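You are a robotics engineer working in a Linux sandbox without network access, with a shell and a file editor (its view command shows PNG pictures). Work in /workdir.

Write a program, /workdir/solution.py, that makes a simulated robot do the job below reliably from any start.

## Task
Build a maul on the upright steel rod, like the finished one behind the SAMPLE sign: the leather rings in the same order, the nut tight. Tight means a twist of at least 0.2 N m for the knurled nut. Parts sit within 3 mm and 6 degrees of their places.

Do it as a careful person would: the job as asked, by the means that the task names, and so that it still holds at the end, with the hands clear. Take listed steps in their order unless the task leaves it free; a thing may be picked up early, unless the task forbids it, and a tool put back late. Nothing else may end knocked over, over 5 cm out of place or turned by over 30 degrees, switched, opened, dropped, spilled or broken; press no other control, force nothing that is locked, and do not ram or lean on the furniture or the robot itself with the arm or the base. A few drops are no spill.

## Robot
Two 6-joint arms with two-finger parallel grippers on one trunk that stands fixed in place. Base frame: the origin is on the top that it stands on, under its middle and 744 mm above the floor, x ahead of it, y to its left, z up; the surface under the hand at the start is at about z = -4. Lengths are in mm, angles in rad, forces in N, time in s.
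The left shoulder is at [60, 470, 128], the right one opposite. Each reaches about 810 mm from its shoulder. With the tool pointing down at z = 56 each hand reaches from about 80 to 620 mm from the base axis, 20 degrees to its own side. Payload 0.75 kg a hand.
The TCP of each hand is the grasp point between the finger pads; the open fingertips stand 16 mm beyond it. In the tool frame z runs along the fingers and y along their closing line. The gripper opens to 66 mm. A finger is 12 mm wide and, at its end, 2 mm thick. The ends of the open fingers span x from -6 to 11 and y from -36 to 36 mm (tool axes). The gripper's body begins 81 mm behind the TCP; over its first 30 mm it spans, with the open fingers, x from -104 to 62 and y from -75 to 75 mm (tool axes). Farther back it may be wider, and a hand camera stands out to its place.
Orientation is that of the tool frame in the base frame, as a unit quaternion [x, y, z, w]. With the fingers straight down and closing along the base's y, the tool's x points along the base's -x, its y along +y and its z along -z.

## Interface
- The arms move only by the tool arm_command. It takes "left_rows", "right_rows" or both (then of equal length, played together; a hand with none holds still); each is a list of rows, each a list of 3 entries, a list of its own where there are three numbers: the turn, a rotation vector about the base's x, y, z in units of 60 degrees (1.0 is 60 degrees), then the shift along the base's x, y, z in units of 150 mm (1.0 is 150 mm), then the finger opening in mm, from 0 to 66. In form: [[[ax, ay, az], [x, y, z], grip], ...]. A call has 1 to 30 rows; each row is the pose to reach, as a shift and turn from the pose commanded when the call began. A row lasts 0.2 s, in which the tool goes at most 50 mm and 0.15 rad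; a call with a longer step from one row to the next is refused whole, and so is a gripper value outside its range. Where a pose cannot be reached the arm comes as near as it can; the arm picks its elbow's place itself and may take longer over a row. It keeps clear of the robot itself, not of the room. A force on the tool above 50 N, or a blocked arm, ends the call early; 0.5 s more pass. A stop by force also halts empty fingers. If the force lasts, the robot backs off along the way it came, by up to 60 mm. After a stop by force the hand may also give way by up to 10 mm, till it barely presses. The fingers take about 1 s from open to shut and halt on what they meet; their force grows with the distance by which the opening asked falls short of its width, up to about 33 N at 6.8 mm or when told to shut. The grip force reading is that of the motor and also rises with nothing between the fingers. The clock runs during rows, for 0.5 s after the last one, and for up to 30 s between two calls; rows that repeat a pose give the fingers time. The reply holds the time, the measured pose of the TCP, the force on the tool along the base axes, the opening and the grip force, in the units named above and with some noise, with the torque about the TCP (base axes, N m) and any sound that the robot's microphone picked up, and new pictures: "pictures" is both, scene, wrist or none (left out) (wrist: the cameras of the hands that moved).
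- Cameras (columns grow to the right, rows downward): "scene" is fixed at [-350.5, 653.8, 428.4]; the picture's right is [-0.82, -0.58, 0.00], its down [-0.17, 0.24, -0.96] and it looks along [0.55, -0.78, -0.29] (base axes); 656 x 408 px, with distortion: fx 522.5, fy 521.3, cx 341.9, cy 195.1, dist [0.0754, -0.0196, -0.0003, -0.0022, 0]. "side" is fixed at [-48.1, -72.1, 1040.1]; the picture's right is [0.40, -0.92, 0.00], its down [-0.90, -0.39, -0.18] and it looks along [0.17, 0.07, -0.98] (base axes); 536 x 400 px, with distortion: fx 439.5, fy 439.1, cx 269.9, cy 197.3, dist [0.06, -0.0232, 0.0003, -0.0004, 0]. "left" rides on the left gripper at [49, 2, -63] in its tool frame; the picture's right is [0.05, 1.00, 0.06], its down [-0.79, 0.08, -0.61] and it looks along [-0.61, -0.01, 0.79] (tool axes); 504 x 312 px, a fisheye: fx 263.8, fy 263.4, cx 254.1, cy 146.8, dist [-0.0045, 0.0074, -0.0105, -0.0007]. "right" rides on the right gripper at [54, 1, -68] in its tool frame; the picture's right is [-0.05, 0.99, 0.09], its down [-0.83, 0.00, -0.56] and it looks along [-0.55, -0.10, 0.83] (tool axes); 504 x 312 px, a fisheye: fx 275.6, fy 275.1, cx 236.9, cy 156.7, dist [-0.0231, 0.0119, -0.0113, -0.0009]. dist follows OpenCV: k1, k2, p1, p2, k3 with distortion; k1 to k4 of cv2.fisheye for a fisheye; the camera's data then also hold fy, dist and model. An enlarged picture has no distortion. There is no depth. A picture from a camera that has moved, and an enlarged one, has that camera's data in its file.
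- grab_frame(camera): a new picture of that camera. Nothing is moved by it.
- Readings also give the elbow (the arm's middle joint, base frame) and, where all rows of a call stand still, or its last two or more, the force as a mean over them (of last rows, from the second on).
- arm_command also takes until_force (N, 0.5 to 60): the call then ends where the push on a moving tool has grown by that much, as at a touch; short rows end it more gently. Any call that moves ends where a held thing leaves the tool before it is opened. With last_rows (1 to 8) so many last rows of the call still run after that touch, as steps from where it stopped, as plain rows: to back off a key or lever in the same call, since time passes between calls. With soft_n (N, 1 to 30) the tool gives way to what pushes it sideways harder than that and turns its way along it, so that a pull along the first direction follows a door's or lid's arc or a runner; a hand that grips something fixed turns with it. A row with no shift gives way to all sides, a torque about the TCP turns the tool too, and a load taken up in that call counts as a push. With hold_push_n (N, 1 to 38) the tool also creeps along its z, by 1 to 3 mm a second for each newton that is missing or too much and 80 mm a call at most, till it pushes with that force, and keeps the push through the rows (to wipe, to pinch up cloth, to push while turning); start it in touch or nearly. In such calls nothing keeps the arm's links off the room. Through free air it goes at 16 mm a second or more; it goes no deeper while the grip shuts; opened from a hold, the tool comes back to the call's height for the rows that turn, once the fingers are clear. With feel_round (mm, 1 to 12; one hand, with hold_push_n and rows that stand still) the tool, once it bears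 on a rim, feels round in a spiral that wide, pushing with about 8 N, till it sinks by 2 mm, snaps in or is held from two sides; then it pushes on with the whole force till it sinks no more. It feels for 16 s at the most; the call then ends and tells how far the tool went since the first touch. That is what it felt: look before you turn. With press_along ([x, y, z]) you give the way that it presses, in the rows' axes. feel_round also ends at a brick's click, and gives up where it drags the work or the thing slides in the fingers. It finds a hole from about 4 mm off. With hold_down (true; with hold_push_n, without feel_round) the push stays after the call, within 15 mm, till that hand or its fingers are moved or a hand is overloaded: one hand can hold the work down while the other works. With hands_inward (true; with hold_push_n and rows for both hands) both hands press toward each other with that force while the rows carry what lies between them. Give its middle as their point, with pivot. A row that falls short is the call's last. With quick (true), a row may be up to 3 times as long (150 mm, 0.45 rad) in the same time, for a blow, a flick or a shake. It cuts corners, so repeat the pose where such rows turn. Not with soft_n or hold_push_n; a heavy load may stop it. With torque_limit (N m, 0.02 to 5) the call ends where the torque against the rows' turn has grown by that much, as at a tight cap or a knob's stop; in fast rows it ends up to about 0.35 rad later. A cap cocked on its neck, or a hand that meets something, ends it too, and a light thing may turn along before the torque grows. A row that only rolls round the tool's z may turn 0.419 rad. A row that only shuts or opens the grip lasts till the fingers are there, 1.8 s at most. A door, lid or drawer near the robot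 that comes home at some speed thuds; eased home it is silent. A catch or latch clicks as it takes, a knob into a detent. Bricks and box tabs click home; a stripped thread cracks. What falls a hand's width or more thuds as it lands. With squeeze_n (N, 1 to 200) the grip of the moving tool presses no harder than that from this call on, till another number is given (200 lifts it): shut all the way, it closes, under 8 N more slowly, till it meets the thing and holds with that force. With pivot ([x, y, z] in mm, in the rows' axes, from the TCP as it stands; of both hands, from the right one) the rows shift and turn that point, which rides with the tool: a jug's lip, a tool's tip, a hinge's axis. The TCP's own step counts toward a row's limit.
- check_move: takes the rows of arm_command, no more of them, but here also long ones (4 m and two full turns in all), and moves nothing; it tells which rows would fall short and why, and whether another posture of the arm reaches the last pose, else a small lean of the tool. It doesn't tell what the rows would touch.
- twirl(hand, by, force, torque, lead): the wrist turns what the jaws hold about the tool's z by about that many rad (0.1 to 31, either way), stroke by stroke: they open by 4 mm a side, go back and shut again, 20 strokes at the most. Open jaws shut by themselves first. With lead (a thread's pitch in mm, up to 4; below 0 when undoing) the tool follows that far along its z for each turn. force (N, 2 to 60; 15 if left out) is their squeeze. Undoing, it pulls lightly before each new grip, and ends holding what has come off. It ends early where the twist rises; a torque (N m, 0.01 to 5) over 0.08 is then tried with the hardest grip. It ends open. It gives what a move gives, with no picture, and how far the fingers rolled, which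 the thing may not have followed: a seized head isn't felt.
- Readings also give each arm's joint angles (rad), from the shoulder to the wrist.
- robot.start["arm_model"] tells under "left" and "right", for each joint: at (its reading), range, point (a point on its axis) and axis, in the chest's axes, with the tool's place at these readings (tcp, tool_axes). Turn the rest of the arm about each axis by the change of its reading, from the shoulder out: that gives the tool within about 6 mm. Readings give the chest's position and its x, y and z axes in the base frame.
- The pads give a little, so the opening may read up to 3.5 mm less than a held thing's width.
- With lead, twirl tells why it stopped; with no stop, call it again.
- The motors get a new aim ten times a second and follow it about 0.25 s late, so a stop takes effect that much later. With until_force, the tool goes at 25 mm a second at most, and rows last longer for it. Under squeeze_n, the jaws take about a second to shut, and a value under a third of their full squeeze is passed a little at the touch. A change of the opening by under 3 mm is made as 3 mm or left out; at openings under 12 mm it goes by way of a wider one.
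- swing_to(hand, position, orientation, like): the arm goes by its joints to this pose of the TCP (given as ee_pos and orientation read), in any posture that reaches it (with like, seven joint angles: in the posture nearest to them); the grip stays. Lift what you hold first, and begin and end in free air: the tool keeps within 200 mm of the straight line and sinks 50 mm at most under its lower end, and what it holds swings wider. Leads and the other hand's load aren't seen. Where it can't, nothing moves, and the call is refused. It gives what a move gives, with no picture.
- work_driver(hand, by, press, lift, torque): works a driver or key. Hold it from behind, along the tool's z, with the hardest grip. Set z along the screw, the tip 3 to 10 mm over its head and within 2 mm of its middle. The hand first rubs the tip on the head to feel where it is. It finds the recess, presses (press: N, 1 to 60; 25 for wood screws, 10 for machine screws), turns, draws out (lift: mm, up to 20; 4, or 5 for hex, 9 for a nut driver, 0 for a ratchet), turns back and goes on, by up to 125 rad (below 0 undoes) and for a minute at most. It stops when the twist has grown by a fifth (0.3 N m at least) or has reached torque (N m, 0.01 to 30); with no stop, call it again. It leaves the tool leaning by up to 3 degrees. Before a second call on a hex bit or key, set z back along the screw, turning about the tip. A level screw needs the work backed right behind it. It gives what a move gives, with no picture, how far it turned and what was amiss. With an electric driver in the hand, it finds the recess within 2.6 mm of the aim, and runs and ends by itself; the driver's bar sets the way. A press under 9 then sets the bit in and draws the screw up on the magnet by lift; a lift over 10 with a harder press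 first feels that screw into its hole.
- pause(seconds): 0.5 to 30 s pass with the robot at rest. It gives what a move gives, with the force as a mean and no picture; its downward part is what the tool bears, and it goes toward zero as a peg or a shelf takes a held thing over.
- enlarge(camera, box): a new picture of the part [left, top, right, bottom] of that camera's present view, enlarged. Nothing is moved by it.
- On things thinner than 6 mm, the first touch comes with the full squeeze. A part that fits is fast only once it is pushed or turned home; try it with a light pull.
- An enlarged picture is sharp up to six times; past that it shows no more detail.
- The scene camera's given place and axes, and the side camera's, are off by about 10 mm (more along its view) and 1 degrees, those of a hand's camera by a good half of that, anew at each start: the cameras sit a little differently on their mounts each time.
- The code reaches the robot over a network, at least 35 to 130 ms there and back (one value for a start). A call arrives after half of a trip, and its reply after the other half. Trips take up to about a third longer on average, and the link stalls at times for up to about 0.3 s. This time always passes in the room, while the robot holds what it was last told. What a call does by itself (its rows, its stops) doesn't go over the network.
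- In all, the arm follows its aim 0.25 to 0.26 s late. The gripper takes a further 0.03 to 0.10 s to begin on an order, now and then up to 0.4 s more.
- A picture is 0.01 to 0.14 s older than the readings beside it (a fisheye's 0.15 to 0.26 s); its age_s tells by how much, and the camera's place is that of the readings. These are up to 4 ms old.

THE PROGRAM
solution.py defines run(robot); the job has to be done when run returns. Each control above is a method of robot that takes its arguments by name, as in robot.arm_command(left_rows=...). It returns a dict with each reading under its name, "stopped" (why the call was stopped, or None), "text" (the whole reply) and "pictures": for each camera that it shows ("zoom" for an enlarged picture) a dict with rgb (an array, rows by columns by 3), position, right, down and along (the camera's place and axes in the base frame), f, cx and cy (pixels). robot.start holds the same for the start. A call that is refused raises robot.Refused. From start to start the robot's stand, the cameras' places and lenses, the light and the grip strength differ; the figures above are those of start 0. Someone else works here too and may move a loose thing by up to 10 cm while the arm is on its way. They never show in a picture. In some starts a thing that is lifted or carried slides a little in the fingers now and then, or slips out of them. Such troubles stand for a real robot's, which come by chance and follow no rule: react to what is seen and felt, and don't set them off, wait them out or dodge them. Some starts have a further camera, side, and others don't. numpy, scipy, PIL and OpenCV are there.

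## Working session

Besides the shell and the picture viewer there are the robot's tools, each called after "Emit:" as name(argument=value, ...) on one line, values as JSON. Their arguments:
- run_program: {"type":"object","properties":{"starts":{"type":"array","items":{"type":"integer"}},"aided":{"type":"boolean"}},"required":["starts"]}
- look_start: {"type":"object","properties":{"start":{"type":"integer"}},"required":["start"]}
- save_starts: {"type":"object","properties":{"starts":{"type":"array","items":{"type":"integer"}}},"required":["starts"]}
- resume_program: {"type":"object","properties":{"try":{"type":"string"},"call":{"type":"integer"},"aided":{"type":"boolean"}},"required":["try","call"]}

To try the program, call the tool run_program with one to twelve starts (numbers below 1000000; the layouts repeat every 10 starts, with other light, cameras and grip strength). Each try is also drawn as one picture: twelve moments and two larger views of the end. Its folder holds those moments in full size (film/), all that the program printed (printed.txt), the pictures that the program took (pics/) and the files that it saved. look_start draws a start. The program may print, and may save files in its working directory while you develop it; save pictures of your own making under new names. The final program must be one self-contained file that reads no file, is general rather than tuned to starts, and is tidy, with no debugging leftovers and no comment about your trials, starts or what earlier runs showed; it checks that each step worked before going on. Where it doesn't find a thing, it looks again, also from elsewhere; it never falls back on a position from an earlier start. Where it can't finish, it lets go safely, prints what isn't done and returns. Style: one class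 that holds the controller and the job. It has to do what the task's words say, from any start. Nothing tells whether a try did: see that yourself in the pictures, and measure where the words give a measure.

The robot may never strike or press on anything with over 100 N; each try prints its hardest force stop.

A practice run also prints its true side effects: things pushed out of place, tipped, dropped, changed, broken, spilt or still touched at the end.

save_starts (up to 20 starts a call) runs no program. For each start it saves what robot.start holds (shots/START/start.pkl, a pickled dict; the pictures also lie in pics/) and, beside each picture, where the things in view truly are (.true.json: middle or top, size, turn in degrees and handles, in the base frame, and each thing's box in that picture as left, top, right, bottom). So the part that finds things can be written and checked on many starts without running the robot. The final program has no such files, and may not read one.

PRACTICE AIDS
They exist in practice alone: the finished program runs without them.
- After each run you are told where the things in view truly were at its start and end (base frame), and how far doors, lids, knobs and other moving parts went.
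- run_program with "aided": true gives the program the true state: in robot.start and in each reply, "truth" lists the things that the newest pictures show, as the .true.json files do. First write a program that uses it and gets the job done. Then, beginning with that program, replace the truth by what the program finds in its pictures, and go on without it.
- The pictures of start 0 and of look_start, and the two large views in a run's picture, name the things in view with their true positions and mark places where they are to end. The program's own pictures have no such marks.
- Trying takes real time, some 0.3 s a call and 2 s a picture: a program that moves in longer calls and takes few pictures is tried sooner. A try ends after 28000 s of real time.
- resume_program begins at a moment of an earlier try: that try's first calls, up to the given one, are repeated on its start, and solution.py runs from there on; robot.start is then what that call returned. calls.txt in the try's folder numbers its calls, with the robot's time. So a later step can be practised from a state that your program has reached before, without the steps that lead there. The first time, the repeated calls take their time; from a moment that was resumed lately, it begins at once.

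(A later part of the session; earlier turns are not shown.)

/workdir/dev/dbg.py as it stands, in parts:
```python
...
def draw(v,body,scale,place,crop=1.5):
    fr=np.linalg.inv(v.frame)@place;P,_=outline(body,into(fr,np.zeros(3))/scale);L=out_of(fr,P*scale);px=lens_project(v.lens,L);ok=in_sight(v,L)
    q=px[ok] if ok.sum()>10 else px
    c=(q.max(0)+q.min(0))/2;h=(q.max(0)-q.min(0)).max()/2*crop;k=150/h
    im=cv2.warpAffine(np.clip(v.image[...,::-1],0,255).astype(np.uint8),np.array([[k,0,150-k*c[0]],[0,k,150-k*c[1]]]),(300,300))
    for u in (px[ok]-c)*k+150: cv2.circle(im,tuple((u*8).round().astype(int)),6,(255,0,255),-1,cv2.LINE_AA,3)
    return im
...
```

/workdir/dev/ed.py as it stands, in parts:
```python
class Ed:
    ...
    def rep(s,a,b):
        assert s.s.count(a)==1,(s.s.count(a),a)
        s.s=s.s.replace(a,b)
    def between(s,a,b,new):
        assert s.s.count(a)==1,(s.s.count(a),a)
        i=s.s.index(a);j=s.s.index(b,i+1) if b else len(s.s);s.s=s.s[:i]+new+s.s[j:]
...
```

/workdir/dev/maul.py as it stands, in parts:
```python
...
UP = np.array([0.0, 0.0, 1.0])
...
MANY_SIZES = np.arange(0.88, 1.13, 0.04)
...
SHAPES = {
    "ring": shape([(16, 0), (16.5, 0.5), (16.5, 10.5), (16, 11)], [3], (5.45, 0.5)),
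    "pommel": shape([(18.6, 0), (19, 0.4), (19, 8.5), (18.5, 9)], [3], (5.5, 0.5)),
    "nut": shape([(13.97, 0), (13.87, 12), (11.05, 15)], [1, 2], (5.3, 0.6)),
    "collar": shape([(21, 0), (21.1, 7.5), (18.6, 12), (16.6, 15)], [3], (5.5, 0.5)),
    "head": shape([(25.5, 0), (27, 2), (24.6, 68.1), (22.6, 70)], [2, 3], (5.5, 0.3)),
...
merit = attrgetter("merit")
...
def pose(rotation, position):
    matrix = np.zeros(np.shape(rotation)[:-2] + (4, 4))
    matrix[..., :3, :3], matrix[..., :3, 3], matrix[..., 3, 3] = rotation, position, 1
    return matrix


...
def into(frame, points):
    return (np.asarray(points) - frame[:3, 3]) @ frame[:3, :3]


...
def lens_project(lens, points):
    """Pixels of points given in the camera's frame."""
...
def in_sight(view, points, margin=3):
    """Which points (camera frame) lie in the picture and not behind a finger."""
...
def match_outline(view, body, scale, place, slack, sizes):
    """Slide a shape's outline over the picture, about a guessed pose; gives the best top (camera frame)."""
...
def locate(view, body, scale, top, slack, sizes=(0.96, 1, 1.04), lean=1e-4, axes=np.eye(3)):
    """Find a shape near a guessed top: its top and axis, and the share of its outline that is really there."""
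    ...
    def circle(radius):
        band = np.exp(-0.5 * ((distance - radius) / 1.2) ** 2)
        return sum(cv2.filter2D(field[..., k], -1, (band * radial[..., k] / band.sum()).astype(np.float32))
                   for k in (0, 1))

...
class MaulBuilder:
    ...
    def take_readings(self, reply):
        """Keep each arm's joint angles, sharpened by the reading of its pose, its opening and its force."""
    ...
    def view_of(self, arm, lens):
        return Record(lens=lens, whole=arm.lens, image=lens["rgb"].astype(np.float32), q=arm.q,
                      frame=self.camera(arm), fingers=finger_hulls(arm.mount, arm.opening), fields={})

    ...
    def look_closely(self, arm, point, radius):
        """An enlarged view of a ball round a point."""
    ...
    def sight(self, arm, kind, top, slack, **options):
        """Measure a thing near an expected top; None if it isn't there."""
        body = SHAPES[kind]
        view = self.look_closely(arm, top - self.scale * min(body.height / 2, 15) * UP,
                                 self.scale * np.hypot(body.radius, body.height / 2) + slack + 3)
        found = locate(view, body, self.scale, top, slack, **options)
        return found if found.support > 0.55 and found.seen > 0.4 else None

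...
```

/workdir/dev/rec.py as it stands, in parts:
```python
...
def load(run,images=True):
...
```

```bash
cd /workdir && ls runs/023_start106/ runs/023_start106/ov | head -80; grep -n "fallen\|plan_turn\|sight\|SETBACK" runs/023_start106/dbg.txt | cut -c1-230 | head -60; cat dev/rec.py
```

```text
runs/023_start106/:
calls.pkl
calls.txt
dbg.txt
film
film.png
ov
pics
printed.txt
sights.pkl
solution.py
state_0.pkl
state_1340.pkl
state_1785.pkl
state_444.pkl
state_891.pkl

runs/023_start106/ov:
0025_fallen.png
0043_fallen.png
0066_fallen.png
0092_fallen.png
0116_fallen.png
0142_fallen.png
0169_fallen.png
0189_fallen.png
0212_fallen.png
0234_fallen.png
0255_fallen.png
0279_fallen.png
0299_fallen.png
0316_fallen.png
0343_fallen.png
0364_fallen.png
0383_fallen.png
0407_fallen.png
0423_fallen.png
0441_fallen.png
0444_pick_head.png
0469_fallen.png
0489_fallen.png
0512_fallen.png
0538_fallen.png
0562_fallen.png
0588_fallen.png
0614_fallen.png
0634_fallen.png
0657_fallen.png
0680_fallen.png
0701_fallen.png
0725_fallen.png
0745_fallen.png
0762_fallen.png
0789_fallen.png
0810_fallen.png
0829_fallen.png
0853_fallen.png
0869_fallen.png
0888_fallen.png
0891_pick_head.png
0916_fallen.png
0936_fallen.png
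0959_fallen.png
0985_fallen.png
1009_fallen.png
1035_fallen.png
1063_fallen.png
1083_fallen.png
1106_fallen.png
1129_fallen.png
1150_fallen.png
1174_fallen.png
1194_fallen.png
1211_fallen.png
1238_fallen.png
1259_fallen.png
1278_fallen.png
1303_fallen.png
1319_fallen.png
1337_fallen.png
3:[25 186] fallen head none 5.8s | 0.70 0.47/0.48/1.00 [ 223. -300.   23.] [-0.96  0.26 -0.  ] 0.70+ 0.70- 0.65- 0.65+ 0.59- 0.57+ 0.54+ 0.35- 0.33+ 0.32-
5:[43 195] fallen head none 6.1s | 0.83 0.45/0.75/1.00 [ 272. -162.   39.] [0.01 0.   1.  ] 0.83+ 0.59- 0.52- 0.49- 0.48+ 0.48+ 0.46- 0.30- 0.29+ 0.28-
7:[66 204] fallen head none 4.6s | 0.81 0.32/1.00/0.48 [ 225. -301.   24.] [ 0.94 -0.33 -0.01] 0.81+ 0.78- 0.57- 0.53- 0.52- 0.51+ 0.50+ 0.49- 0.47- 0.40+
9:[92 214] fallen head none 4.9s | 0.56 0.34/0.44/1.00 [149. -29.  41.] [ 0.  0. -1.] 0.56+ 0.54- 0.44- 0.38+ 0.38- 0.34- 0.33- 0.27+ 0.21+ 0.16-
11:[116 223] fallen head none 4.9s | 0.60 0.37/0.52/1.00 [143.   0.  41.] [ 0.97 -0.23  0.03] 0.60+ 0.58- 0.56- 0.53- 0.42+ 0.36+ 0.25- 0.22+ 0.14- 0.10+
13:[142 234] fallen head none 4.5s | 0.58 0.36/0.45/1.00 [164. -42.  42.] [ 0.  0. -1.] 0.58+ 0.33+ 0.32- 0.32- 0.31+ 0.31+ 0.30+ 0.28- 0.28+ 0.24-
15:[169 244] fallen head none 4.6s | 0.86 0.48/0.84/1.00 [ 224. -301.   23.] [ 0.94 -0.33 -0.04] 0.86+ 0.72- 0.63+ 0.56+ 0.52- 0.52- 0.51- 0.47+ 0.43+ 0.41-
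17:[189 252] fallen head none 4.6s | 0.81 0.42/0.78/1.00 [ 271. -162.   40.] [ 0.01 -0.    1.  ] 0.81+ 0.55- 0.49- 0.46+ 0.46- 0.46- 0.43+ 0.40+ 0.32- 0.31+
19:[212 262] fallen head none 4.4s | 0.79 0.32/1.00/0.49 [ 224. -301.   24.] [ 0.94 -0.34 -0.02] 0.79+ 0.68- 0.67+ 0.64- 0.61- 0.60- 0.55+ 0.51+ 0.47+ 0.47-
21:[234 269] fallen head none 4.3s | 0.74 0.47/0.56/1.00 [314.  33.  39.] [ 0.96 -0.27  0.01] 0.74+ 0.72- 0.68- 0.63- 0.55+ 0.52+ 0.52- 0.51- 0.44+ 0.43+
23:[255 277] fallen head none 4.8s | 0.78 0.42/0.72/1.00 [ 271. -161.   40.] [ 0.01 -0.    1.  ] 0.78+ 0.75- 0.62+ 0.56+ 0.55- 0.50+ 0.50+ 0.46- 0.45+ 0.37-
25:[279 285] fallen head none 4.5s | 0.73 0.48/0.50/1.00 [249. -57.  29.] [-0.   -0.01 -1.  ] 0.73+ 0.68- 0.65+ 0.58+ 0.58- 0.58- 0.56- 0.55- 0.52+ 0.47-
27:[299 293] fallen head none 4.6s | 0.76 0.50/0.52/1.00 [ 274. -127.   39.] [0.02 0.01 1.  ] 0.76+ 0.72- 0.71+ 0.69- 0.65+ 0.56- 0.53- 0.53- 0.53+ 0.41+
29:[316 302] fallen head none 4.9s | 0.71 0.47/0.46/1.00 [ 178. -114.   20.] [-0.01  0.   -1.  ] 0.71+ 0.69- 0.48- 0.48+ 0.48+ 0.48- 0.44- 0.43- 0.42- 0.37-
31:[343 311] fallen head none 4.9s | 0.52 0.42/0.23/1.00 [264. 237.  25.] [-0.23 -0.97  0.01] 0.52+ 0.51- 0.45- 0.42+ 0.34- 0.32- 0.31+ 0.31+ 0.29- 0.25+
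33:[364 320] fallen head none 5.0s | 0.67 0.43/0.59/1.00 [174. 168.  10.] [ 0.22  0.97 -0.05] 0.67+ 0.66+ 0.63+ 0.57- 0.56- 0.51- 0.46- 0.46- 0.44+ 0.40+
35:[383 329] fallen head none 5.3s | 0.53 0.44/0.27/0.93 [289. 291.  12.] [1.   0.02 0.04] 0.53+ 0.53+ 0.46+ 0.43+ 0.43- 0.43- 0.40+ 0.40- 0.39- 0.32-
37:[407 338] fallen head none 5.0s | 0.69 0.39/0.66/0.83 [ 229. -288.    5.] [-0.94  0.34  0.04] 0.69+ 0.66+ 0.65- 0.60- 0.60- 0.60- 0.57+ 0.53+ 0.47+ 0.41-
39:[423 346] fallen head none 5.5s | 0.69 0.44/0.52/1.00 [ 231. -299.    8.] [ 0.95 -0.3  -0.01] 0.69+ 0.67+ 0.65- 0.63- 0.61- 0.59+ 0.56- 0.54+ 0.52+ 0.51-
41:[441 355] fallen head FOUND 5.2s | 0.94 0.48/0.98/1.00 [ 225. -301.   23.] [ 0.94 -0.33 -0.04] 0.94+ 0.76- 0.55- 0.53- 0.52+ 0.50+ 0.47- 0.47+ 0.46- 0.44+
42:[441 355] plan_turn right lean 50 merit 9.8 to [ 161.65 -284.74   66.86] [0. 0. 1.]
43:[444 369]  sight pick head OK d [  2.54   4.8  -21.66] sup 0.64 seen 0.86 score 0.63 tilt 91.9
44:[444 369] SETBACK RuntimeError('the head is no longer where it was') ['f', 'add_part', 'search', 'turn_up', 'pick']
47:[469 374] fallen head none 5.0s | 0.72 0.47/0.53/1.00 [ 222. -300.   27.] [-0.96  0.27  0.01] 0.72+ 0.66- 0.62+ 0.60- 0.59- 0.55+ 0.54+ 0.45- 0.43+ 0.38-
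49:[489 382] fallen head none 5.1s | 0.85 0.45/0.79/1.00 [ 271. -162.   39.] [0.01 0.   1.  ] 0.85+ 0.62- 0.50- 0.46- 0.42- 0.37+ 0.36+ 0.34- 0.30+ 0.28-
51:[512 392] fallen head none 5.5s | 0.79 0.31/1.00/0.49 [ 225. -301.   24.] [ 0.94 -0.33 -0.01] 0.79+ 0.79- 0.65- 0.54+ 0.54- 0.54- 0.54+ 0.51- 0.50- 0.42+
53:[538 403] fallen head none 5.7s | 0.58 0.35/0.46/1.00 [149. -28.  41.] [ 0.  0. -1.] 0.58+ 0.57+ 0.57+ 0.44- 0.43- 0.36- 0.35- 0.33- 0.27+ 0.25-
55:[562 411] fallen head none 5.3s | 0.55 0.37/0.37/1.00 [134. -45.  33.] [-0.01 -0.04 -1.  ] 0.55+ 0.54+ 0.54+ 0.47- 0.41- 0.36- 0.20- 0.19+ 0.16- 0.08+
57:[588 423] fallen head none 5.3s | 0.56 0.36/0.39/1.00 [164. -42.  41.] [ 0.    0.01 -1.  ] 0.56+ 0.38- 0.38- 0.34- 0.32- 0.32+ 0.32+ 0.31+ 0.20- 0.17+
59:[614 433] fallen head none 5.2s | 0.68 0.46/0.45/1.00 [ 224. -301.   21.] [-0.96  0.26  0.01] 0.68+ 0.68- 0.66- 0.60+ 0.58- 0.58+ 0.46- 0.43- 0.41- 0.40+
61:[634 441] fallen head none 5.4s | 0.85 0.42/0.87/1.00 [ 271. -162.   40.] [0.01 0.   1.  ] 0.85+ 0.57- 0.45+ 0.44+ 0.44+ 0.43+ 0.39- 0.37- 0.35- 0.35+
63:[657 451] fallen head none 5.2s | 0.81 0.34/0.98/0.50 [ 225. -301.   24.] [ 0.94 -0.33 -0.03] 0.81+ 0.81+ 0.76- 0.66- 0.59- 0.57- 0.53- 0.53+ 0.44+ 0.36-
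65:[680 459] fallen head none 4.9s | 0.77 0.48/0.59/1.00 [313.  36.  36.] [ 0.97 -0.23  0.01] 0.77+ 0.67+ 0.64- 0.61- 0.59- 0.50- 0.44+ 0.42+ 0.40+ 0.35-
67:[701 467] fallen head none 5.5s | 0.78 0.43/0.71/1.00 [ 271. -162.   39.] [ 0.01 -0.    1.  ] 0.78+ 0.56- 0.51+ 0.48- 0.47+ 0.46+ 0.44+ 0.41- 0.32+ 0.30+
69:[725 476] fallen head none 5.5s | 0.73 0.49/0.48/1.00 [247. -54.  25.] [-0.    0.02 -1.  ] 0.73+ 0.65- 0.62- 0.60- 0.60- 0.59+ 0.59- 0.57+ 0.53+ 0.51-
71:[745 484] fallen head none 4.8s | 0.77 0.51/0.52/1.00 [ 274. -127.   38.] [0.01 0.01 1.  ] 0.77+ 0.75- 0.70+ 0.68- 0.61- 0.50- 0.48+ 0.48- 0.48+ 0.43+
73:[762 494] fallen head none 4.8s | 0.69 0.48/0.42/1.00 [ 180. -114.   21.] [-0.02 -0.01 -1.  ] 0.69+ 0.68- 0.60+ 0.56- 0.54- 0.54+ 0.51+ 0.50+ 0.49+ 0.43-
75:[789 502] fallen head none 4.9s | 0.56 0.42/0.29/1.00 [263. 237.  25.] [-0.26 -0.96 -0.01] 0.56+ 0.52- 0.47- 0.45- 0.42+ 0.38+ 0.37- 0.37- 0.32- 0.24+
77:[810 511] fallen head none 4.8s | 0.63 0.42/0.53/1.00 [176. 168.  13.] [ 0.23  0.97 -0.06] 0.63+ 0.62+ 0.61+ 0.60- 0.59- 0.55- 0.53- 0.49- 0.48+ 0.46+
79:[829 520] fallen head none 4.7s | 0.49 0.37/0.28/1.00 [280. 296.  40.] [-0.    1.    0.02] 0.49+ 0.48+ 0.46- 0.44+ 0.43- 0.42+ 0.42- 0.41+ 0.41- 0.34-
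81:[853 529] fallen head none 4.5s | 0.79 0.42/0.81/0.82 [ 225. -298.   18.] [ 0.94 -0.34 -0.04] 0.79+ 0.63+ 0.59- 0.59+ 0.58+ 0.56- 0.51- 0.51- 0.48+ 0.47-
83:[869 537] fallen head none 5.0s | 0.68 0.44/0.49/1.00 [ 231. -298.    8.] [ 0.96 -0.28 -0.01] 0.68+ 0.67- 0.64+ 0.63+ 0.63- 0.59- 0.51+ 0.48- 0.48- 0.40+
85:[888 546] fallen head FOUND 4.7s | 0.94 0.48/0.99/1.00 [ 225. -301.   23.] [ 0.94 -0.33 -0.04] 0.94+ 0.76- 0.58- 0.56- 0.54+ 0.54- 0.44+ 0.43- 0.43+ 0.39+
86:[888 546] plan_turn right lean 50 merit 9.8 to [ 161.65 -284.74   66.86] [0. 0. 1.]
87:[891 560]  sight pick head OK d [  2.32   4.26 -20.01] sup 0.63 seen 0.84 score 0.62 tilt 91.7
88:[891 560] SETBACK RuntimeError('the head is no longer where it was') ['f', 'add_part', 'search', 'turn_up', 'pick']
91:[916 565] fallen head none 4.6s | 0.70 0.46/0.48/1.00 [ 223. -300.   23.] [-0.96  0.26  0.01] 0.70+ 0.68- 0.67- 0.63+ 0.62- 0.62+ 0.56- 0.53+ 0.39+ 0.37+
93:[936 573] fallen head none 5.1s | 0.88 0.45/0.84/1.00 [ 272. -162.   39.] [0.01 0.   1.  ] 0.88+ 0.61- 0.47- 0.43+ 0.39+ 0.38+ 0.34- 0.33+ 0.28- 0.26-
95:[959 582] fallen head none 5.1s | 0.79 0.42/0.73/0.99 [ 270. -162.   39.] [0.01 0.   1.  ] 0.79+ 0.78- 0.64- 0.62- 0.60+ 0.58- 0.51+ 0.51- 0.50- 0.40+
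97:[985 593] fallen head none 4.9s | 0.57 0.41/0.33/0.82 [336. 131.   7.] [0.26 0.96 0.  ] 0.57+ 0.57- 0.56+ 0.44+ 0.43- 0.39- 0.36- 0.34+ 0.32- 0.24-
99:[1009 601] fallen head none 5.0s | 0.55 0.36/0.38/1.00 [133. -38.  41.] [-0.    0.01 -1.  ] 0.55+ 0.54+ 0.52+ 0.47- 0.43- 0.36- 0.26+ 0.21- 0.17+ 0.16+
101:[1035 612] fallen head none 4.9s | 0.58 0.36/0.45/1.00 [164. -42.  41.] [-0.    0.01 -1.  ] 0.58+ 0.36- 0.35- 0.33+ 0.31- 0.26+ 0.26- 0.26- 0.26+ 0.26-
103:[1063 623] fallen head none 4.8s | 0.84 0.48/0.81/0.96 [ 224. -301.   23.] [ 0.94 -0.33 -0.04] 0.84+ 0.70- 0.64+ 0.58- 0.52- 0.52+ 0.50+ 0.49- 0.41+ 0.40-
105:[1083 631] fallen head none 5.3s | 0.83 0.43/0.79/1.00 [ 271. -162.   39.] [0.01 0.   1.  ] 0.83+ 0.61- 0.53- 0.52+ 0.51- 0.46- 0.44+ 0.43- 0.42+ 0.40-
107:[1106 641] fallen head none 4.8s | 0.78 0.32/0.96/0.49 [ 224. -300.   24.] [ 0.94 -0.33 -0.02] 0.78+ 0.72+ 0.65- 0.64- 0.61- 0.54+ 0.53+ 0.51- 0.49+ 0.37-
109:[1129 649] fallen head none 4.6s | 0.70 0.44/0.53/1.00 [312.  24.  40.] [ 0.96 -0.27 -0.  ] 0.70+ 0.67- 0.65+ 0.48- 0.46- 0.43+ 0.42+ 0.40+ 0.37+ 0.37-
111:[1150 658] fallen head none 4.7s | 0.68 0.33/0.71/0.64 [ 361. -154.   21.] [ 0.49  0.87 -0.  ] 0.68+ 0.63- 0.52+ 0.50- 0.49+ 0.48- 0.45+ 0.45- 0.39+ 0.36-
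113:[1174 666] fallen head none 4.7s | 0.71 0.49/0.45/1.00 [248. -54.  23.] [-0.02  0.01 -1.  ] 0.71+ 0.68- 0.67- 0.62+ 0.61- 0.60+ 0.56+ 0.53- 0.51- 0.50+
115:[1194 674] fallen head none 4.9s | 0.73 0.52/0.44/1.00 [ 274. -124.   23.] [-0.    0.04 -1.  ] 0.73+ 0.73- 0.71+ 0.69- 0.65- 0.56+ 0.54- 0.53+ 0.49- 0.45+
117:[1211 683] fallen head none 4.4s | 0.70 0.48/0.45/1.00 [ 181. -116.   23.] [ 0. -0. -1.] 0.70+ 0.68- 0.58+ 0.55+ 0.55- 0.54- 0.52+ 0.50+ 0.49+ 0.44-
import pickle,numpy as np,cv2,glob,time
np.set_printoptions(precision=2,suppress=True,linewidth=180)
_f=None
def log(*a):
    global _f
    if _f is None:_f=open('dbg.txt','a')
    print(*a,file=_f,flush=True)
class Rec:
    """wraps the robot, records every reply (pictures are saved by the runner)"""
    def __init__(s,robot):
        s._r=robot;s.start=robot.start;s.Refused=robot.Refused;s.n=0;s._f=open('calls.pkl','wb');s.tag=None;s.truth={};s.t=0;s._put('start',{},robot.start)
    def _put(s,name,k,r):
        d=dict(r);d['pictures']={c:{a:b for a,b in p.items() if a!='rgb'} for c,p in r.get('pictures',{}).items()}
        s.t=r.get('time',s.t);s.last=r
        pickle.dump(dict(n=s.n,name=name,args=k,reply=d,tag=s.tag),s._f);s._f.flush()
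    def __getattr__(s,name):
        def f(**k):
            r=getattr(s._r,name)(**k);s.n+=1;s._put(name,k,r);return r
        return f
def load(run,images=True):
    out=[];f=open(run+'/calls.pkl','rb')
    while 1:
        try: out.append(pickle.load(f))
        except EOFError: break
    files={c:sorted(glob.glob(f'{run}/pics/*_{c}.png'),key=lambda x:int(x.split('/')[-1].split('_')[0])) for c in ('left','right','zoom','scene','side')}
    for c in out:
        for cam,p in c['reply']['pictures'].items():
            p['file']=files[cam].pop(0) if files[cam] else None
            if images and p['file']:p['rgb']=cv2.imread(p['file'])[...,::-1].copy()
    return out
class Replay:
    Refused=ValueError
    def __init__(s,run): s.calls=load(run);s.start=s.calls[0]['reply'];s.n=0;s.t=0
    def __getattr__(s,name):
        def f(**k):
            s.n+=1;c=s.calls[s.n];assert c['name']==name,(s.n,name,c['name']);s.t=c['reply'].get('time',s.t);s.last=c['reply'];return c['reply']
        return f
```

View /workdir/runs/023_start106/ov/0444_pick_head.png

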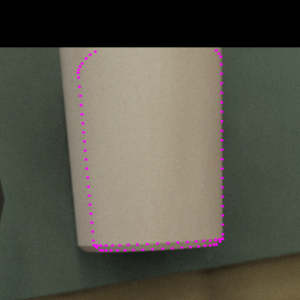

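```bash
cd /workdir && cat dev/lab.py dev/ed.py dev/ff.py; cat dev/mkset.py | head -40; ls runs | tr '\n' ' '; df -h . | tail -1
```

```text
import json,glob,numpy as np
def layout(start):
    T={}
    for s in(start%10,start%10+10):
        for f in glob.glob('/workdir/shots/%d/**/*.true.json'%s,recursive=True):
            d=json.load(open(f));d=d if isinstance(d,list) else d.get('things',d)
            for t in d:
                if 'leather ring' in t['name'] and 'centre' in t: T[tuple(np.round(np.array(t['centre'][:2])/4))]=(t['name'].split()[0],np.array(t['centre'][:2]))
    return list(T.values())
def colour(start,xy):
    d,c=min((np.linalg.norm(p-xy[:2]),c) for c,p in layout(start));return c if d<16 else None
class Ed:
    def __init__(s,f='/workdir/dev/maul.py'): s.f=f;s.s=open(f).read()
    def rep(s,a,b):
        assert s.s.count(a)==1,(s.s.count(a),a)
        s.s=s.s.replace(a,b)
    def between(s,a,b,new):
        assert s.s.count(a)==1,(s.s.count(a),a)
        i=s.s.index(a);j=s.s.index(b,i+1) if b else len(s.s);s.s=s.s[:i]+new+s.s[j:]
    def __enter__(s): return s
    def __exit__(s,t,*a):
        if t is None: open(s.f,'w').write(s.s)
"""feasibility of turning fallen parts"""
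import sys,os,re; sys.path.insert(0,'/workdir/dev'); os.chdir('/tmp/rp')
from dbg import *
rng=np.random.default_rng(0)
for s in (100,106,107,108):
    R='/workdir/runs/022_start%d'%s;n=int(re.search(r'\[(\d+) \d+\] STEP add_part',open(R+'/dbg.txt').read()).group(1))
    for kind,gone in(('head',['head']),('collar',['head','collar']),('nut',['head','collar','pommel','nut','ring'])):
        b=pickle.load(open(R+'/state_%d.pkl'%n,'rb'))
        home=[t.xy for t in b.things if t.kind==kind][0];b.things=[t for t in b.things if t.kind not in gone];b.vacated=[home];b.built=MAUL.index(kind)
        b.arms[1].q=b.joints_for(b.arms[1],b.viewpoint(b.arms[1],np.r_[home,0],295,85,12,0,26))
        o=[];t=time.time()
        for h in list(range(0,360,30))+[None]:
            while 1:
                xy=home+rng.normal(0,35,2)
                if all(np.linalg.norm(xy-t.xy)>50 for t in b.things):break
            f=Record(axis=-UP if h is None else tipped(h,90)[:,2],centre=np.r_[xy,b.board+b.scale*(SHAPES[kind].height/2 if h is None else SHAPES[kind].radius)])
            try: p=b.plan_turn(kind,f);o.append('%s%.0f/%.0f'%(p.arm.name[0],np.degrees(np.arccos(abs(p.part[2,2]))),p.merit))
            except RuntimeError: o.append('--')
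        print(s,kind,*o,'%.1fs'%((time.time()-t)/13))
"""labelled zoom views of all spots in the surveys of recorded runs"""
import sys,os,re; sys.path.insert(0,'/workdir/dev')
os.makedirs('/tmp/rp',exist_ok=True); os.chdir('/tmp/rp')
from dbg import *
import maul
os.makedirs('/tmp/set',exist_ok=True)
for R in sys.argv[1:]:
    R='/workdir/'+R
    txt=open(R+'/dbg.txt').read()
    n=int(re.search(r'\[(\d+) \d+\] STEP read_sample',txt).group(1))
    b=pickle.load(open(R+'/state_%d.pkl'%n,'rb'))
    calls=load(R,False)
    if '101' in R:
        for t in b.things:
            if t.kind=='collar' and t.xy[1]>100: t.kind='ring'
    out=[];i=0
    def img(p): p=dict(p);p['rgb']=cv2.imread(p['file'])[...,::-1].copy();return p
    for c in calls[:n+14]:
        MaulBuilder.take_readings(b,c['reply'])
        if c['name']=='grab_frame' and calls[c['n']+1]['name']=='enlarge' and c['n']<n:
            arm=b.arms[c['args']['camera']=='right']
            whole=b.view_of(arm,img(c['reply']['pictures'][arm.name]))
            zs=[];k=c['n']+1
            while calls[k]['name']=='enlarge': zs.append(calls[k]);k+=1
            boxes=np.array([z['args']['box'] for z in zs],float)
            for spot in round_spots(whole,b.level('ring')):
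                h,w=arm.lens['rgb'].shape[:2];local=into(whole.frame,spot);half=np.clip(arm.lens['f']*65/np.linalg.norm(local),36,130)
                mid=np.clip(lens_project(arm.lens,local),half,[w-half,h-half])
                d=np.linalg.norm((boxes[:,:2]+boxes[:,2:])/2-mid,axis=1)
                if d.min()>12: continue
                z=zs[d.argmin()];eye=whole.frame[:3,3]
                lab=[(np.hypot(*(on_level(eye,spot,b.level(t.kind))[:2]-t.xy)),j,t.kind) for j,t in enumerate(b.things)]
                dd,j,kind=min(lab)
                out.append(dict(n=z['n'],arm=arm.name,lens=z['reply']['pictures']['zoom'],whole=c['reply']['pictures'][arm.name],frame=whole.frame,fingers=whole.fingers,spot=spot,kind=kind if dd<13 else None,j=j,mount=arm.mount))
    pickle.dump(dict(items=out,board=b.board,scale=b.scale,things=b.things),open('/tmp/set/'+R.split('start')[1]+'.pkl','wb'))
    print(R,len(out),sum(o['kind'] is not None for o in out),len(b.things),flush=True)
002_start0 003_start0 004_start2 004_start3 004_start6 004_start7 004_start9 005_start0 006_start0 006_start3 006_start6 006_start9 007_start0 007_start3 008_start0 009_start21 009_start24 009_start25 009_start27 009_start28 009_start30 010_start0 011_start9 012_start9 013_start9 014_start9 015_start9 016_start9 017_start9 018_start9 019_start9 020_start43 020_start46 021_start50 021_start51 021_start52 021_start54 021_start55 021_start57 022_start100 022_start101 022_start102 022_start103 022_start104 022_start105 022_start106 022_start107 022_start108 022_start109 022_start114 022_start118 023_start106 /dev/vda        252G  8.5G   73G  11% /
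```

```bash
cd /workdir && cat > dev/sg.py <<'E'
"""recorded sights"""
import sys,os; sys.path.insert(0,'/workdir/dev')
os.makedirs('/tmp/rp/ov',exist_ok=True); os.chdir('/tmp/rp')
from dbg import *
import maul
def sights(R,want=lambda s:True):
    R='/workdir/runs/'+R
    calls=load(R,False);f=open(R+'/sights.pkl','rb')
    st=sorted(glob.glob(R+'/state_*.pkl'),key=lambda x:int(x.split('_')[-1][:-4]))[0]
    b=pickle.load(open(st,'rb'));whole={a.name:a.lens for a in b.arms}
    while 1:
        try: s=pickle.load(f)
        except EOFError: return
        if not want(s): continue
        p=dict(calls[s['n']]['reply']['pictures']['zoom']);p['rgb']=cv2.imread(p['file'])[...,::-1].copy()
        s['view']=Record(lens=p,whole=whole[s['arm']],image=p['rgb'].astype(np.float32),frame=s['frame'],fingers=s['fingers'],fields={})
        yield Record(**s)
E
cat > /tmp/t1.py <<'E'
import sys; sys.path.insert(0,'/workdir/dev')
from sg import *
ims=[]
for s in sights('023_start106'):
    print(s.n,s.top,s.frame[:3,3],s.view.lens['file'],s.view.image.shape)
    for sizes in (MANY_SIZES,(0.96,1,1.04)):
        k=dict(s.k);k['sizes']=sizes
        f=locate(s.view,SHAPES[s.kind],s.scale,s.top,s.slack,**k);print(f.top-s.top,f.support,f.seen,f.score,f.axis)
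        ims.append(draw(s.view,SHAPES[s.kind],s.scale,f.place))
    print([round(match_outline(s.view,SHAPES[s.kind],s.scale,pose(s.k['axes'],s.top),s.slack,[z])[1],2) for z in MANY_SIZES])
cv2.imwrite('/tmp/m.png',np.hstack(ims[:4]))
E
python3 /tmp/t1.py
```

```text
444 [ 256.81 -312.08   23.06] [ 254.47 -319.72  181.88] /workdir/runs/023_start106/pics/758_zoom.png (504, 504, 3)
[  2.54   4.8  -21.66] 0.6404494382022472 0.8640776699029126 0.6251473653141443 [ 0.94 -0.33 -0.03]
[ 1.04  0.91 -1.85] 1.0 0.76 0.6014451334404709 [ 0.94 -0.33 -0.04]
[np.float64(0.63), np.float64(0.58), np.float64(0.6), np.float64(0.59), np.float64(0.49), np.float64(0.48), np.float64(0.48)]
891 [ 256.88 -312.07   23.18] [ 254.84 -318.54  181.2 ] /workdir/runs/023_start106/pics/1213_zoom.png (504, 504, 3)
[  2.32   4.26 -20.01] 0.627906976744186 0.8431372549019608 0.6240317029729233 [ 0.94 -0.34 -0.03]
[ 0.85  0.87 -1.82] 1.0 0.76 0.6058007200323846 [ 0.94 -0.33 -0.05]
[np.float64(0.62), np.float64(0.59), np.float64(0.61), np.float64(0.59), np.float64(0.5), np.float64(0.48), np.float64(0.47)]
1340 [ 256.94 -312.2    23.17] [ 256.27 -319.87  181.38] /workdir/runs/023_start106/pics/1668_zoom.png (504, 504, 3)
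[  1.2   -0.85 -18.89] 0.6176470588235294 0.912751677852349 0.6080899783908149 [ 0.94 -0.33  0.  ]
[ 1.76  0.54 -0.43] 0.704 0.8445945945945946 0.5869643704001479 [ 0.94 -0.34 -0.  ]
[np.float64(0.61), np.float64(0.58), np.float64(0.59), np.float64(0.58), np.float64(0.49), np.float64(0.48), np.float64(0.47)]
```

View /tmp/m.png

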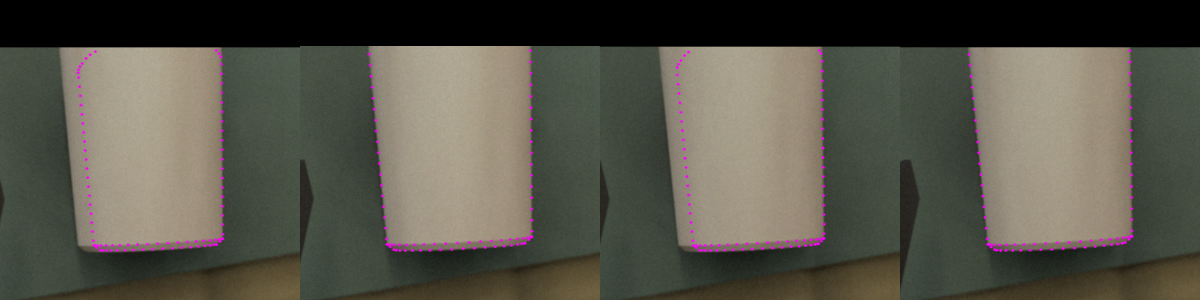

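```bash
cd /workdir && cat > /tmp/t2.py <<'E'
import sys; sys.path.insert(0,'/workdir/dev')
from sg import *
ims=[]
for R in sys.argv[1:]:
  t1=t2=0;n=0;D=[]
  for s in sights(R):
    k=dict(s.k);sizes=k.pop('sizes',(0.96,1,1.04));B=SHAPES[s.kind]
    t=time.time();a=locate(s.view,B,s.scale,s.top,s.slack,sizes,**k);t1+=time.time()-t
    t=time.time();f=max((locate(s.view,B,s.scale,s.top,s.slack,[z],**k) for z in sizes),key=merit);t2+=time.time()-t;n+=1
    d=np.linalg.norm(a.top-f.top);D.append(d)
    if d>0.7:
        print(R,s.n,s.who,s.kind,'d',f.top-a.top,'old %.2f %.2f new %.2f %.2f'%(a.score,a.support,f.score,f.support),'vs guess',a.top-s.top,f.top-s.top)
  print(R,n,'%.3f %.3f'%(t1/n,t2/n),np.percentile(D,[50,90,99]))
E
(python3 /tmp/t2.py 023_start106 022_start100 022_start102 022_start104 022_start114 > /tmp/a.txt &  python3 /tmp/t2.py 022_start105 022_start107 022_start108 022_start109 022_start118 > /tmp/b.txt; wait); cat /tmp/a.txt /tmp/b.txt
```

```text
023_start106 444 pick head d [-1.49 -3.89 19.81] old 0.63 0.64 new 0.60 1.00 vs guess [  2.54   4.8  -21.66] [ 1.04  0.91 -1.85]
023_start106 891 pick head d [-1.47 -3.39 18.19] old 0.62 0.63 new 0.61 1.00 vs guess [  2.32   4.26 -20.01] [ 0.85  0.87 -1.82]
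023_start106 1340 pick head d [ 0.56  1.39 18.46] old 0.61 0.62 new 0.59 0.70 vs guess [  1.2   -0.85 -18.89] [ 1.76  0.54 -0.43]
023_start106 3 0.020 0.055 [18.57 19.91 20.21]
022_start100 116 0.020 0.043 [0. 0. 0.]
022_start102 113 0.020 0.043 [0. 0. 0.]
022_start104 343 check_seat ring d [ 0.04 -1.52 -0.52] old 0.48 0.59 new 0.38 0.91 vs guess [0.26 1.79 0.42] [ 0.3   0.26 -0.11]
022_start104 118 0.019 0.041 [0.   0.   0.01]
022_start114 347 check_seat ring d [-0.03 -2.23 -1.18] old 0.49 0.59 new 0.41 0.81 vs guess [0.55 1.4  0.65] [ 0.52 -0.83 -0.53]
022_start114 121 0.020 0.040 [0. 0. 0.]
022_start105 116 0.020 0.042 [0. 0. 0.]
022_start107 111 0.019 0.041 [0. 0. 0.]
022_start108 112 0.021 0.043 [0.   0.   0.01]
022_start109 317 check_seat collar d [-0.16  1.83 -1.23] old 0.45 0.54 new 0.45 0.91 vs guess [-0.29 -2.28  1.67] [-0.44 -0.45  0.44]
022_start109 322 pick ring d [ 1.2   2.93 31.88] old 0.15 0.38 new 0.14 0.46 vs guess [ -1.66 -10.67 -20.92] [-0.47 -7.74 10.96]
022_start109 116 0.022 0.045 [0.   0.   1.88]
022_start118 348 measure_hold ring d [0.2  4.08 1.53] old 0.35 0.30 new 0.32 0.48 vs guess [-2.24 -6.92  7.11] [-2.04 -2.84  8.63]
022_start118 120 0.020 0.042 [0.   0.   0.03]
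```

```bash
cd /workdir && cat > /tmp/t3.py <<'E'
import sys; sys.path.insert(0,'/workdir/dev')
from sg import *
from collections import defaultdict
S=defaultdict(list)
for R in sys.argv[1:]:
  for s in sights(R):
    k=dict(s.k);sizes=k.pop('sizes',(0.96,1,1.04));B=SHAPES[s.kind]
    f=max((locate(s.view,B,s.scale,s.top,s.slack,[z],**k) for z in sizes),key=merit)
    S[s.who,s.kind].append((round(f.support,2),round(f.seen,2),round(f.score,2),R[9:],s.n))
pickle.dump(S,open('/tmp/S%s.pkl'%sys.argv[1],'wb'))
E
(python3 /tmp/t3.py 022_start100 022_start101 022_start102 022_start103 022_start104 022_start114  &  python3 /tmp/t3.py 022_start105 022_start106 022_start107 022_start108 022_start109 022_start118 ; wait); python3 - <<'E'
import pickle,numpy as np
A=pickle.load(open('/tmp/S022_start100.pkl','rb'));B=pickle.load(open('/tmp/S022_start105.pkl','rb'))
for k in sorted(set(A)|set(B)):
    v=sorted(A[k]+B[k]);print(k,len(v),'med %.2f'%np.median([x[0] for x in v]),' '.join('%.2f/%.2f/%.2f@%s:%d'%x for x in v[:4]),'minseen %.2f'%min(x[1] for x in v))
E
```

```text
('aim', 'tip') 124 med 0.89 0.67/1.00/0.40@118:605 0.67/1.00/0.46@118:298 0.70/1.00/0.63@105:431 0.71/1.00/0.49@118:585 minseen 0.72
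('check_seat', 'collar') 11 med 0.88 0.79/1.00/0.43@100:314 0.82/0.98/0.51@102:319 0.86/1.00/0.42@103:298 0.86/1.00/0.47@114:317 minseen 0.98
('check_seat', 'head') 10 med 0.85 0.80/0.84/0.47@118:286 0.81/0.65/0.41@102:292 0.83/0.79/0.45@114:291 0.84/0.88/0.48@108:300 minseen 0.65
('check_seat', 'nut') 9 med 0.91 0.86/1.00/0.49@118:612 0.87/1.00/0.43@108:583 0.88/1.00/0.46@100:571 0.90/1.00/0.52@114:641 minseen 1.00
('check_seat', 'pommel') 9 med 0.94 0.89/1.00/0.42@118:593 0.92/1.00/0.42@104:578 0.93/1.00/0.38@100:550 0.93/1.00/0.43@102:550 minseen 1.00
('check_seat', 'ring') 88 med 0.87 0.57/1.00/0.47@107:330 0.74/1.00/0.51@118:338 0.77/1.00/0.52@109:441 0.78/1.00/0.45@102:440 minseen 1.00
('find_tip', 'tip') 128 med 0.93 0.65/1.00/0.48@118:249 0.72/1.00/0.47@106:248 0.75/1.00/0.47@118:243 0.76/1.00/0.52@118:251 minseen 1.00
('grip_nut', 'nut') 81 med 0.89 0.85/1.00/0.51@100:604 0.85/1.00/0.52@100:596 0.85/1.00/0.55@102:601 0.86/1.00/0.51@100:614 minseen 1.00
('measure_hold', 'collar') 20 med 0.99 0.97/0.88/0.49@109:304 0.98/0.87/0.51@102:306 0.98/0.88/0.52@109:302 0.99/0.85/0.48@108:309 minseen 0.85
('measure_hold', 'head') 21 med 0.99 0.93/0.81/0.43@107:262 0.96/0.79/0.39@109:280 0.97/0.72/0.40@104:272 0.97/0.79/0.41@109:278 minseen 0.70
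('measure_hold', 'nut') 19 med 0.89 0.86/0.73/0.39@108:573 0.86/0.73/0.40@108:575 0.86/0.75/0.50@102:561 0.87/0.76/0.45@100:563 minseen 0.73
('measure_hold', 'pommel') 18 med 1.00 0.97/0.73/0.59@109:552 0.97/0.74/0.51@108:552 0.99/0.70/0.56@118:582 0.99/0.74/0.47@100:535 minseen 0.70
('measure_hold', 'ring') 189 med 1.00 0.20/0.83/0.20@118:347 0.21/0.84/0.21@118:349 0.48/0.78/0.32@118:348 0.77/0.73/0.51@103:432 minseen 0.67
('pick', 'collar') 30 med 0.97 0.75/1.00/0.62@118:292 0.82/1.00/0.67@118:290 0.87/1.00/0.67@118:288 0.94/1.00/0.62@102:301 minseen 1.00
('pick', 'head') 33 med 0.94 0.76/1.00/0.59@105:267 0.78/0.95/0.50@118:268 0.80/0.90/0.60@118:264 0.86/0.88/0.55@118:266 minseen 0.79
('pick', 'nut') 30 med 0.87 0.67/1.00/0.57@118:599 0.70/1.00/0.63@118:597 0.70/1.00/0.65@118:595 0.73/1.00/0.54@108:570 minseen 1.00
('pick', 'pommel') 27 med 0.95 0.79/1.00/0.60@118:575 0.80/1.00/0.58@118:577 0.80/1.00/0.58@118:579 0.88/1.00/0.57@108:547 minseen 1.00
('pick', 'ring') 275 med 0.95 0.46/1.00/0.14@109:322 0.74/1.00/0.64@107:306 0.78/1.00/0.73@107:332 0.81/1.00/0.70@107:498 minseen 1.00
('read_sample', 'nut') 48 med 0.83 0.74/1.00/0.49@106:265 0.74/1.00/0.51@105:263 0.77/1.00/0.47@104:255 0.79/1.00/0.53@107:248 minseen 1.00
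```

```bash
cd /workdir/dev && python3 - <<'E'
from ed import Ed
with Ed() as e:
    e.between('''    def sight(self, arm, kind, top, slack, **options):''','''    def find_tip''','''    def sight(self, arm, kind, top, slack, sizes=FEW_SIZES, **options):
        """Measure a thing near an expected top; None if it isn't there."""
        body = SHAPES[kind]
        view = self.look_closely(arm, top - self.scale * min(body.height / 2, 15) * UP,
                                 self.scale * np.hypot(body.radius, body.height / 2) + slack + 3)
        found = max((locate(view, body, self.scale, top, slack, [size], **options) for size in sizes), key=merit)
        return found if found.support > 0.55 and found.merit > 0.6 and found.seen > 0.4 else None

''')
    e.rep('''MANY_SIZES = np.arange(0.88, 1.13, 0.04)
''','''FEW_SIZES = np.arange(0.96, 1.05, 0.04)
MANY_SIZES = np.arange(0.88, 1.13, 0.04)
''')
    e.rep('sizes=(0.96, 1, 1.04), lean=1e-4','sizes, lean=1e-4')
    e.rep('''    merit = ((middle >= before) & (middle > after)) * np.sqrt(middle) * np.exp(-(steps / reach) ** 2)
    best = np.arange(len(pixels)), merit.argmax(1)''','''    odds = ((middle >= before) & (middle > after)) * np.sqrt(middle) * np.exp(-(steps / reach) ** 2)
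    best = np.arange(len(pixels)), odds.argmax(1)''')
E
cd /workdir; cat > /tmp/t4.py <<'E'
import sys; sys.path.insert(0,'/workdir/dev')
from sg import *
R='/workdir/runs/023_start106'
b=pickle.load(open(R+'/state_0.pkl','rb'));calls=load(R,False)
def img(p): p=dict(p);p['rgb']=cv2.imread(p['file'])[...,::-1].copy();return p
body=SHAPES['head'];radius,height=b.scale*body.radius,b.scale*body.height
C=np.array([224.5,-301,b.board+radius]);ims=[]
print(b.board,b.scale,b.sample,b.tip.xy)
for c in calls[:444]:
    MaulBuilder.take_readings(b,c['reply'])
    if c['name']=='grab_frame':
        arm=b.arms[c['args']['camera']=='right'];v=b.view_of(arm,img(c['reply']['pictures'][arm.name]))
        ok=in_sight(v,into(v.frame,C),12)
        im=v.lens['rgb'][...,::-1].copy();cv2.circle(im,tuple(lens_project(v.lens,into(v.frame,C)).astype(int)),3,(255,0,255),-1);cv2.putText(im,str(c['n']),(5,20),0,.7,(0,255,255),2)
        if ok: ims.append(im)
ims=ims[:9];ims+= [0*ims[0]]*(-len(ims)%3)
cv2.imwrite('/tmp/m.png',np.vstack([np.hstack(ims[i:i+3]) for i in range(0,len(ims),3)]))
E
python3 /tmp/t4.py
```

```text
-2.466783357028607 0.976026916117937 [ 271.79 -163.08] [138.74 -72.04]
```

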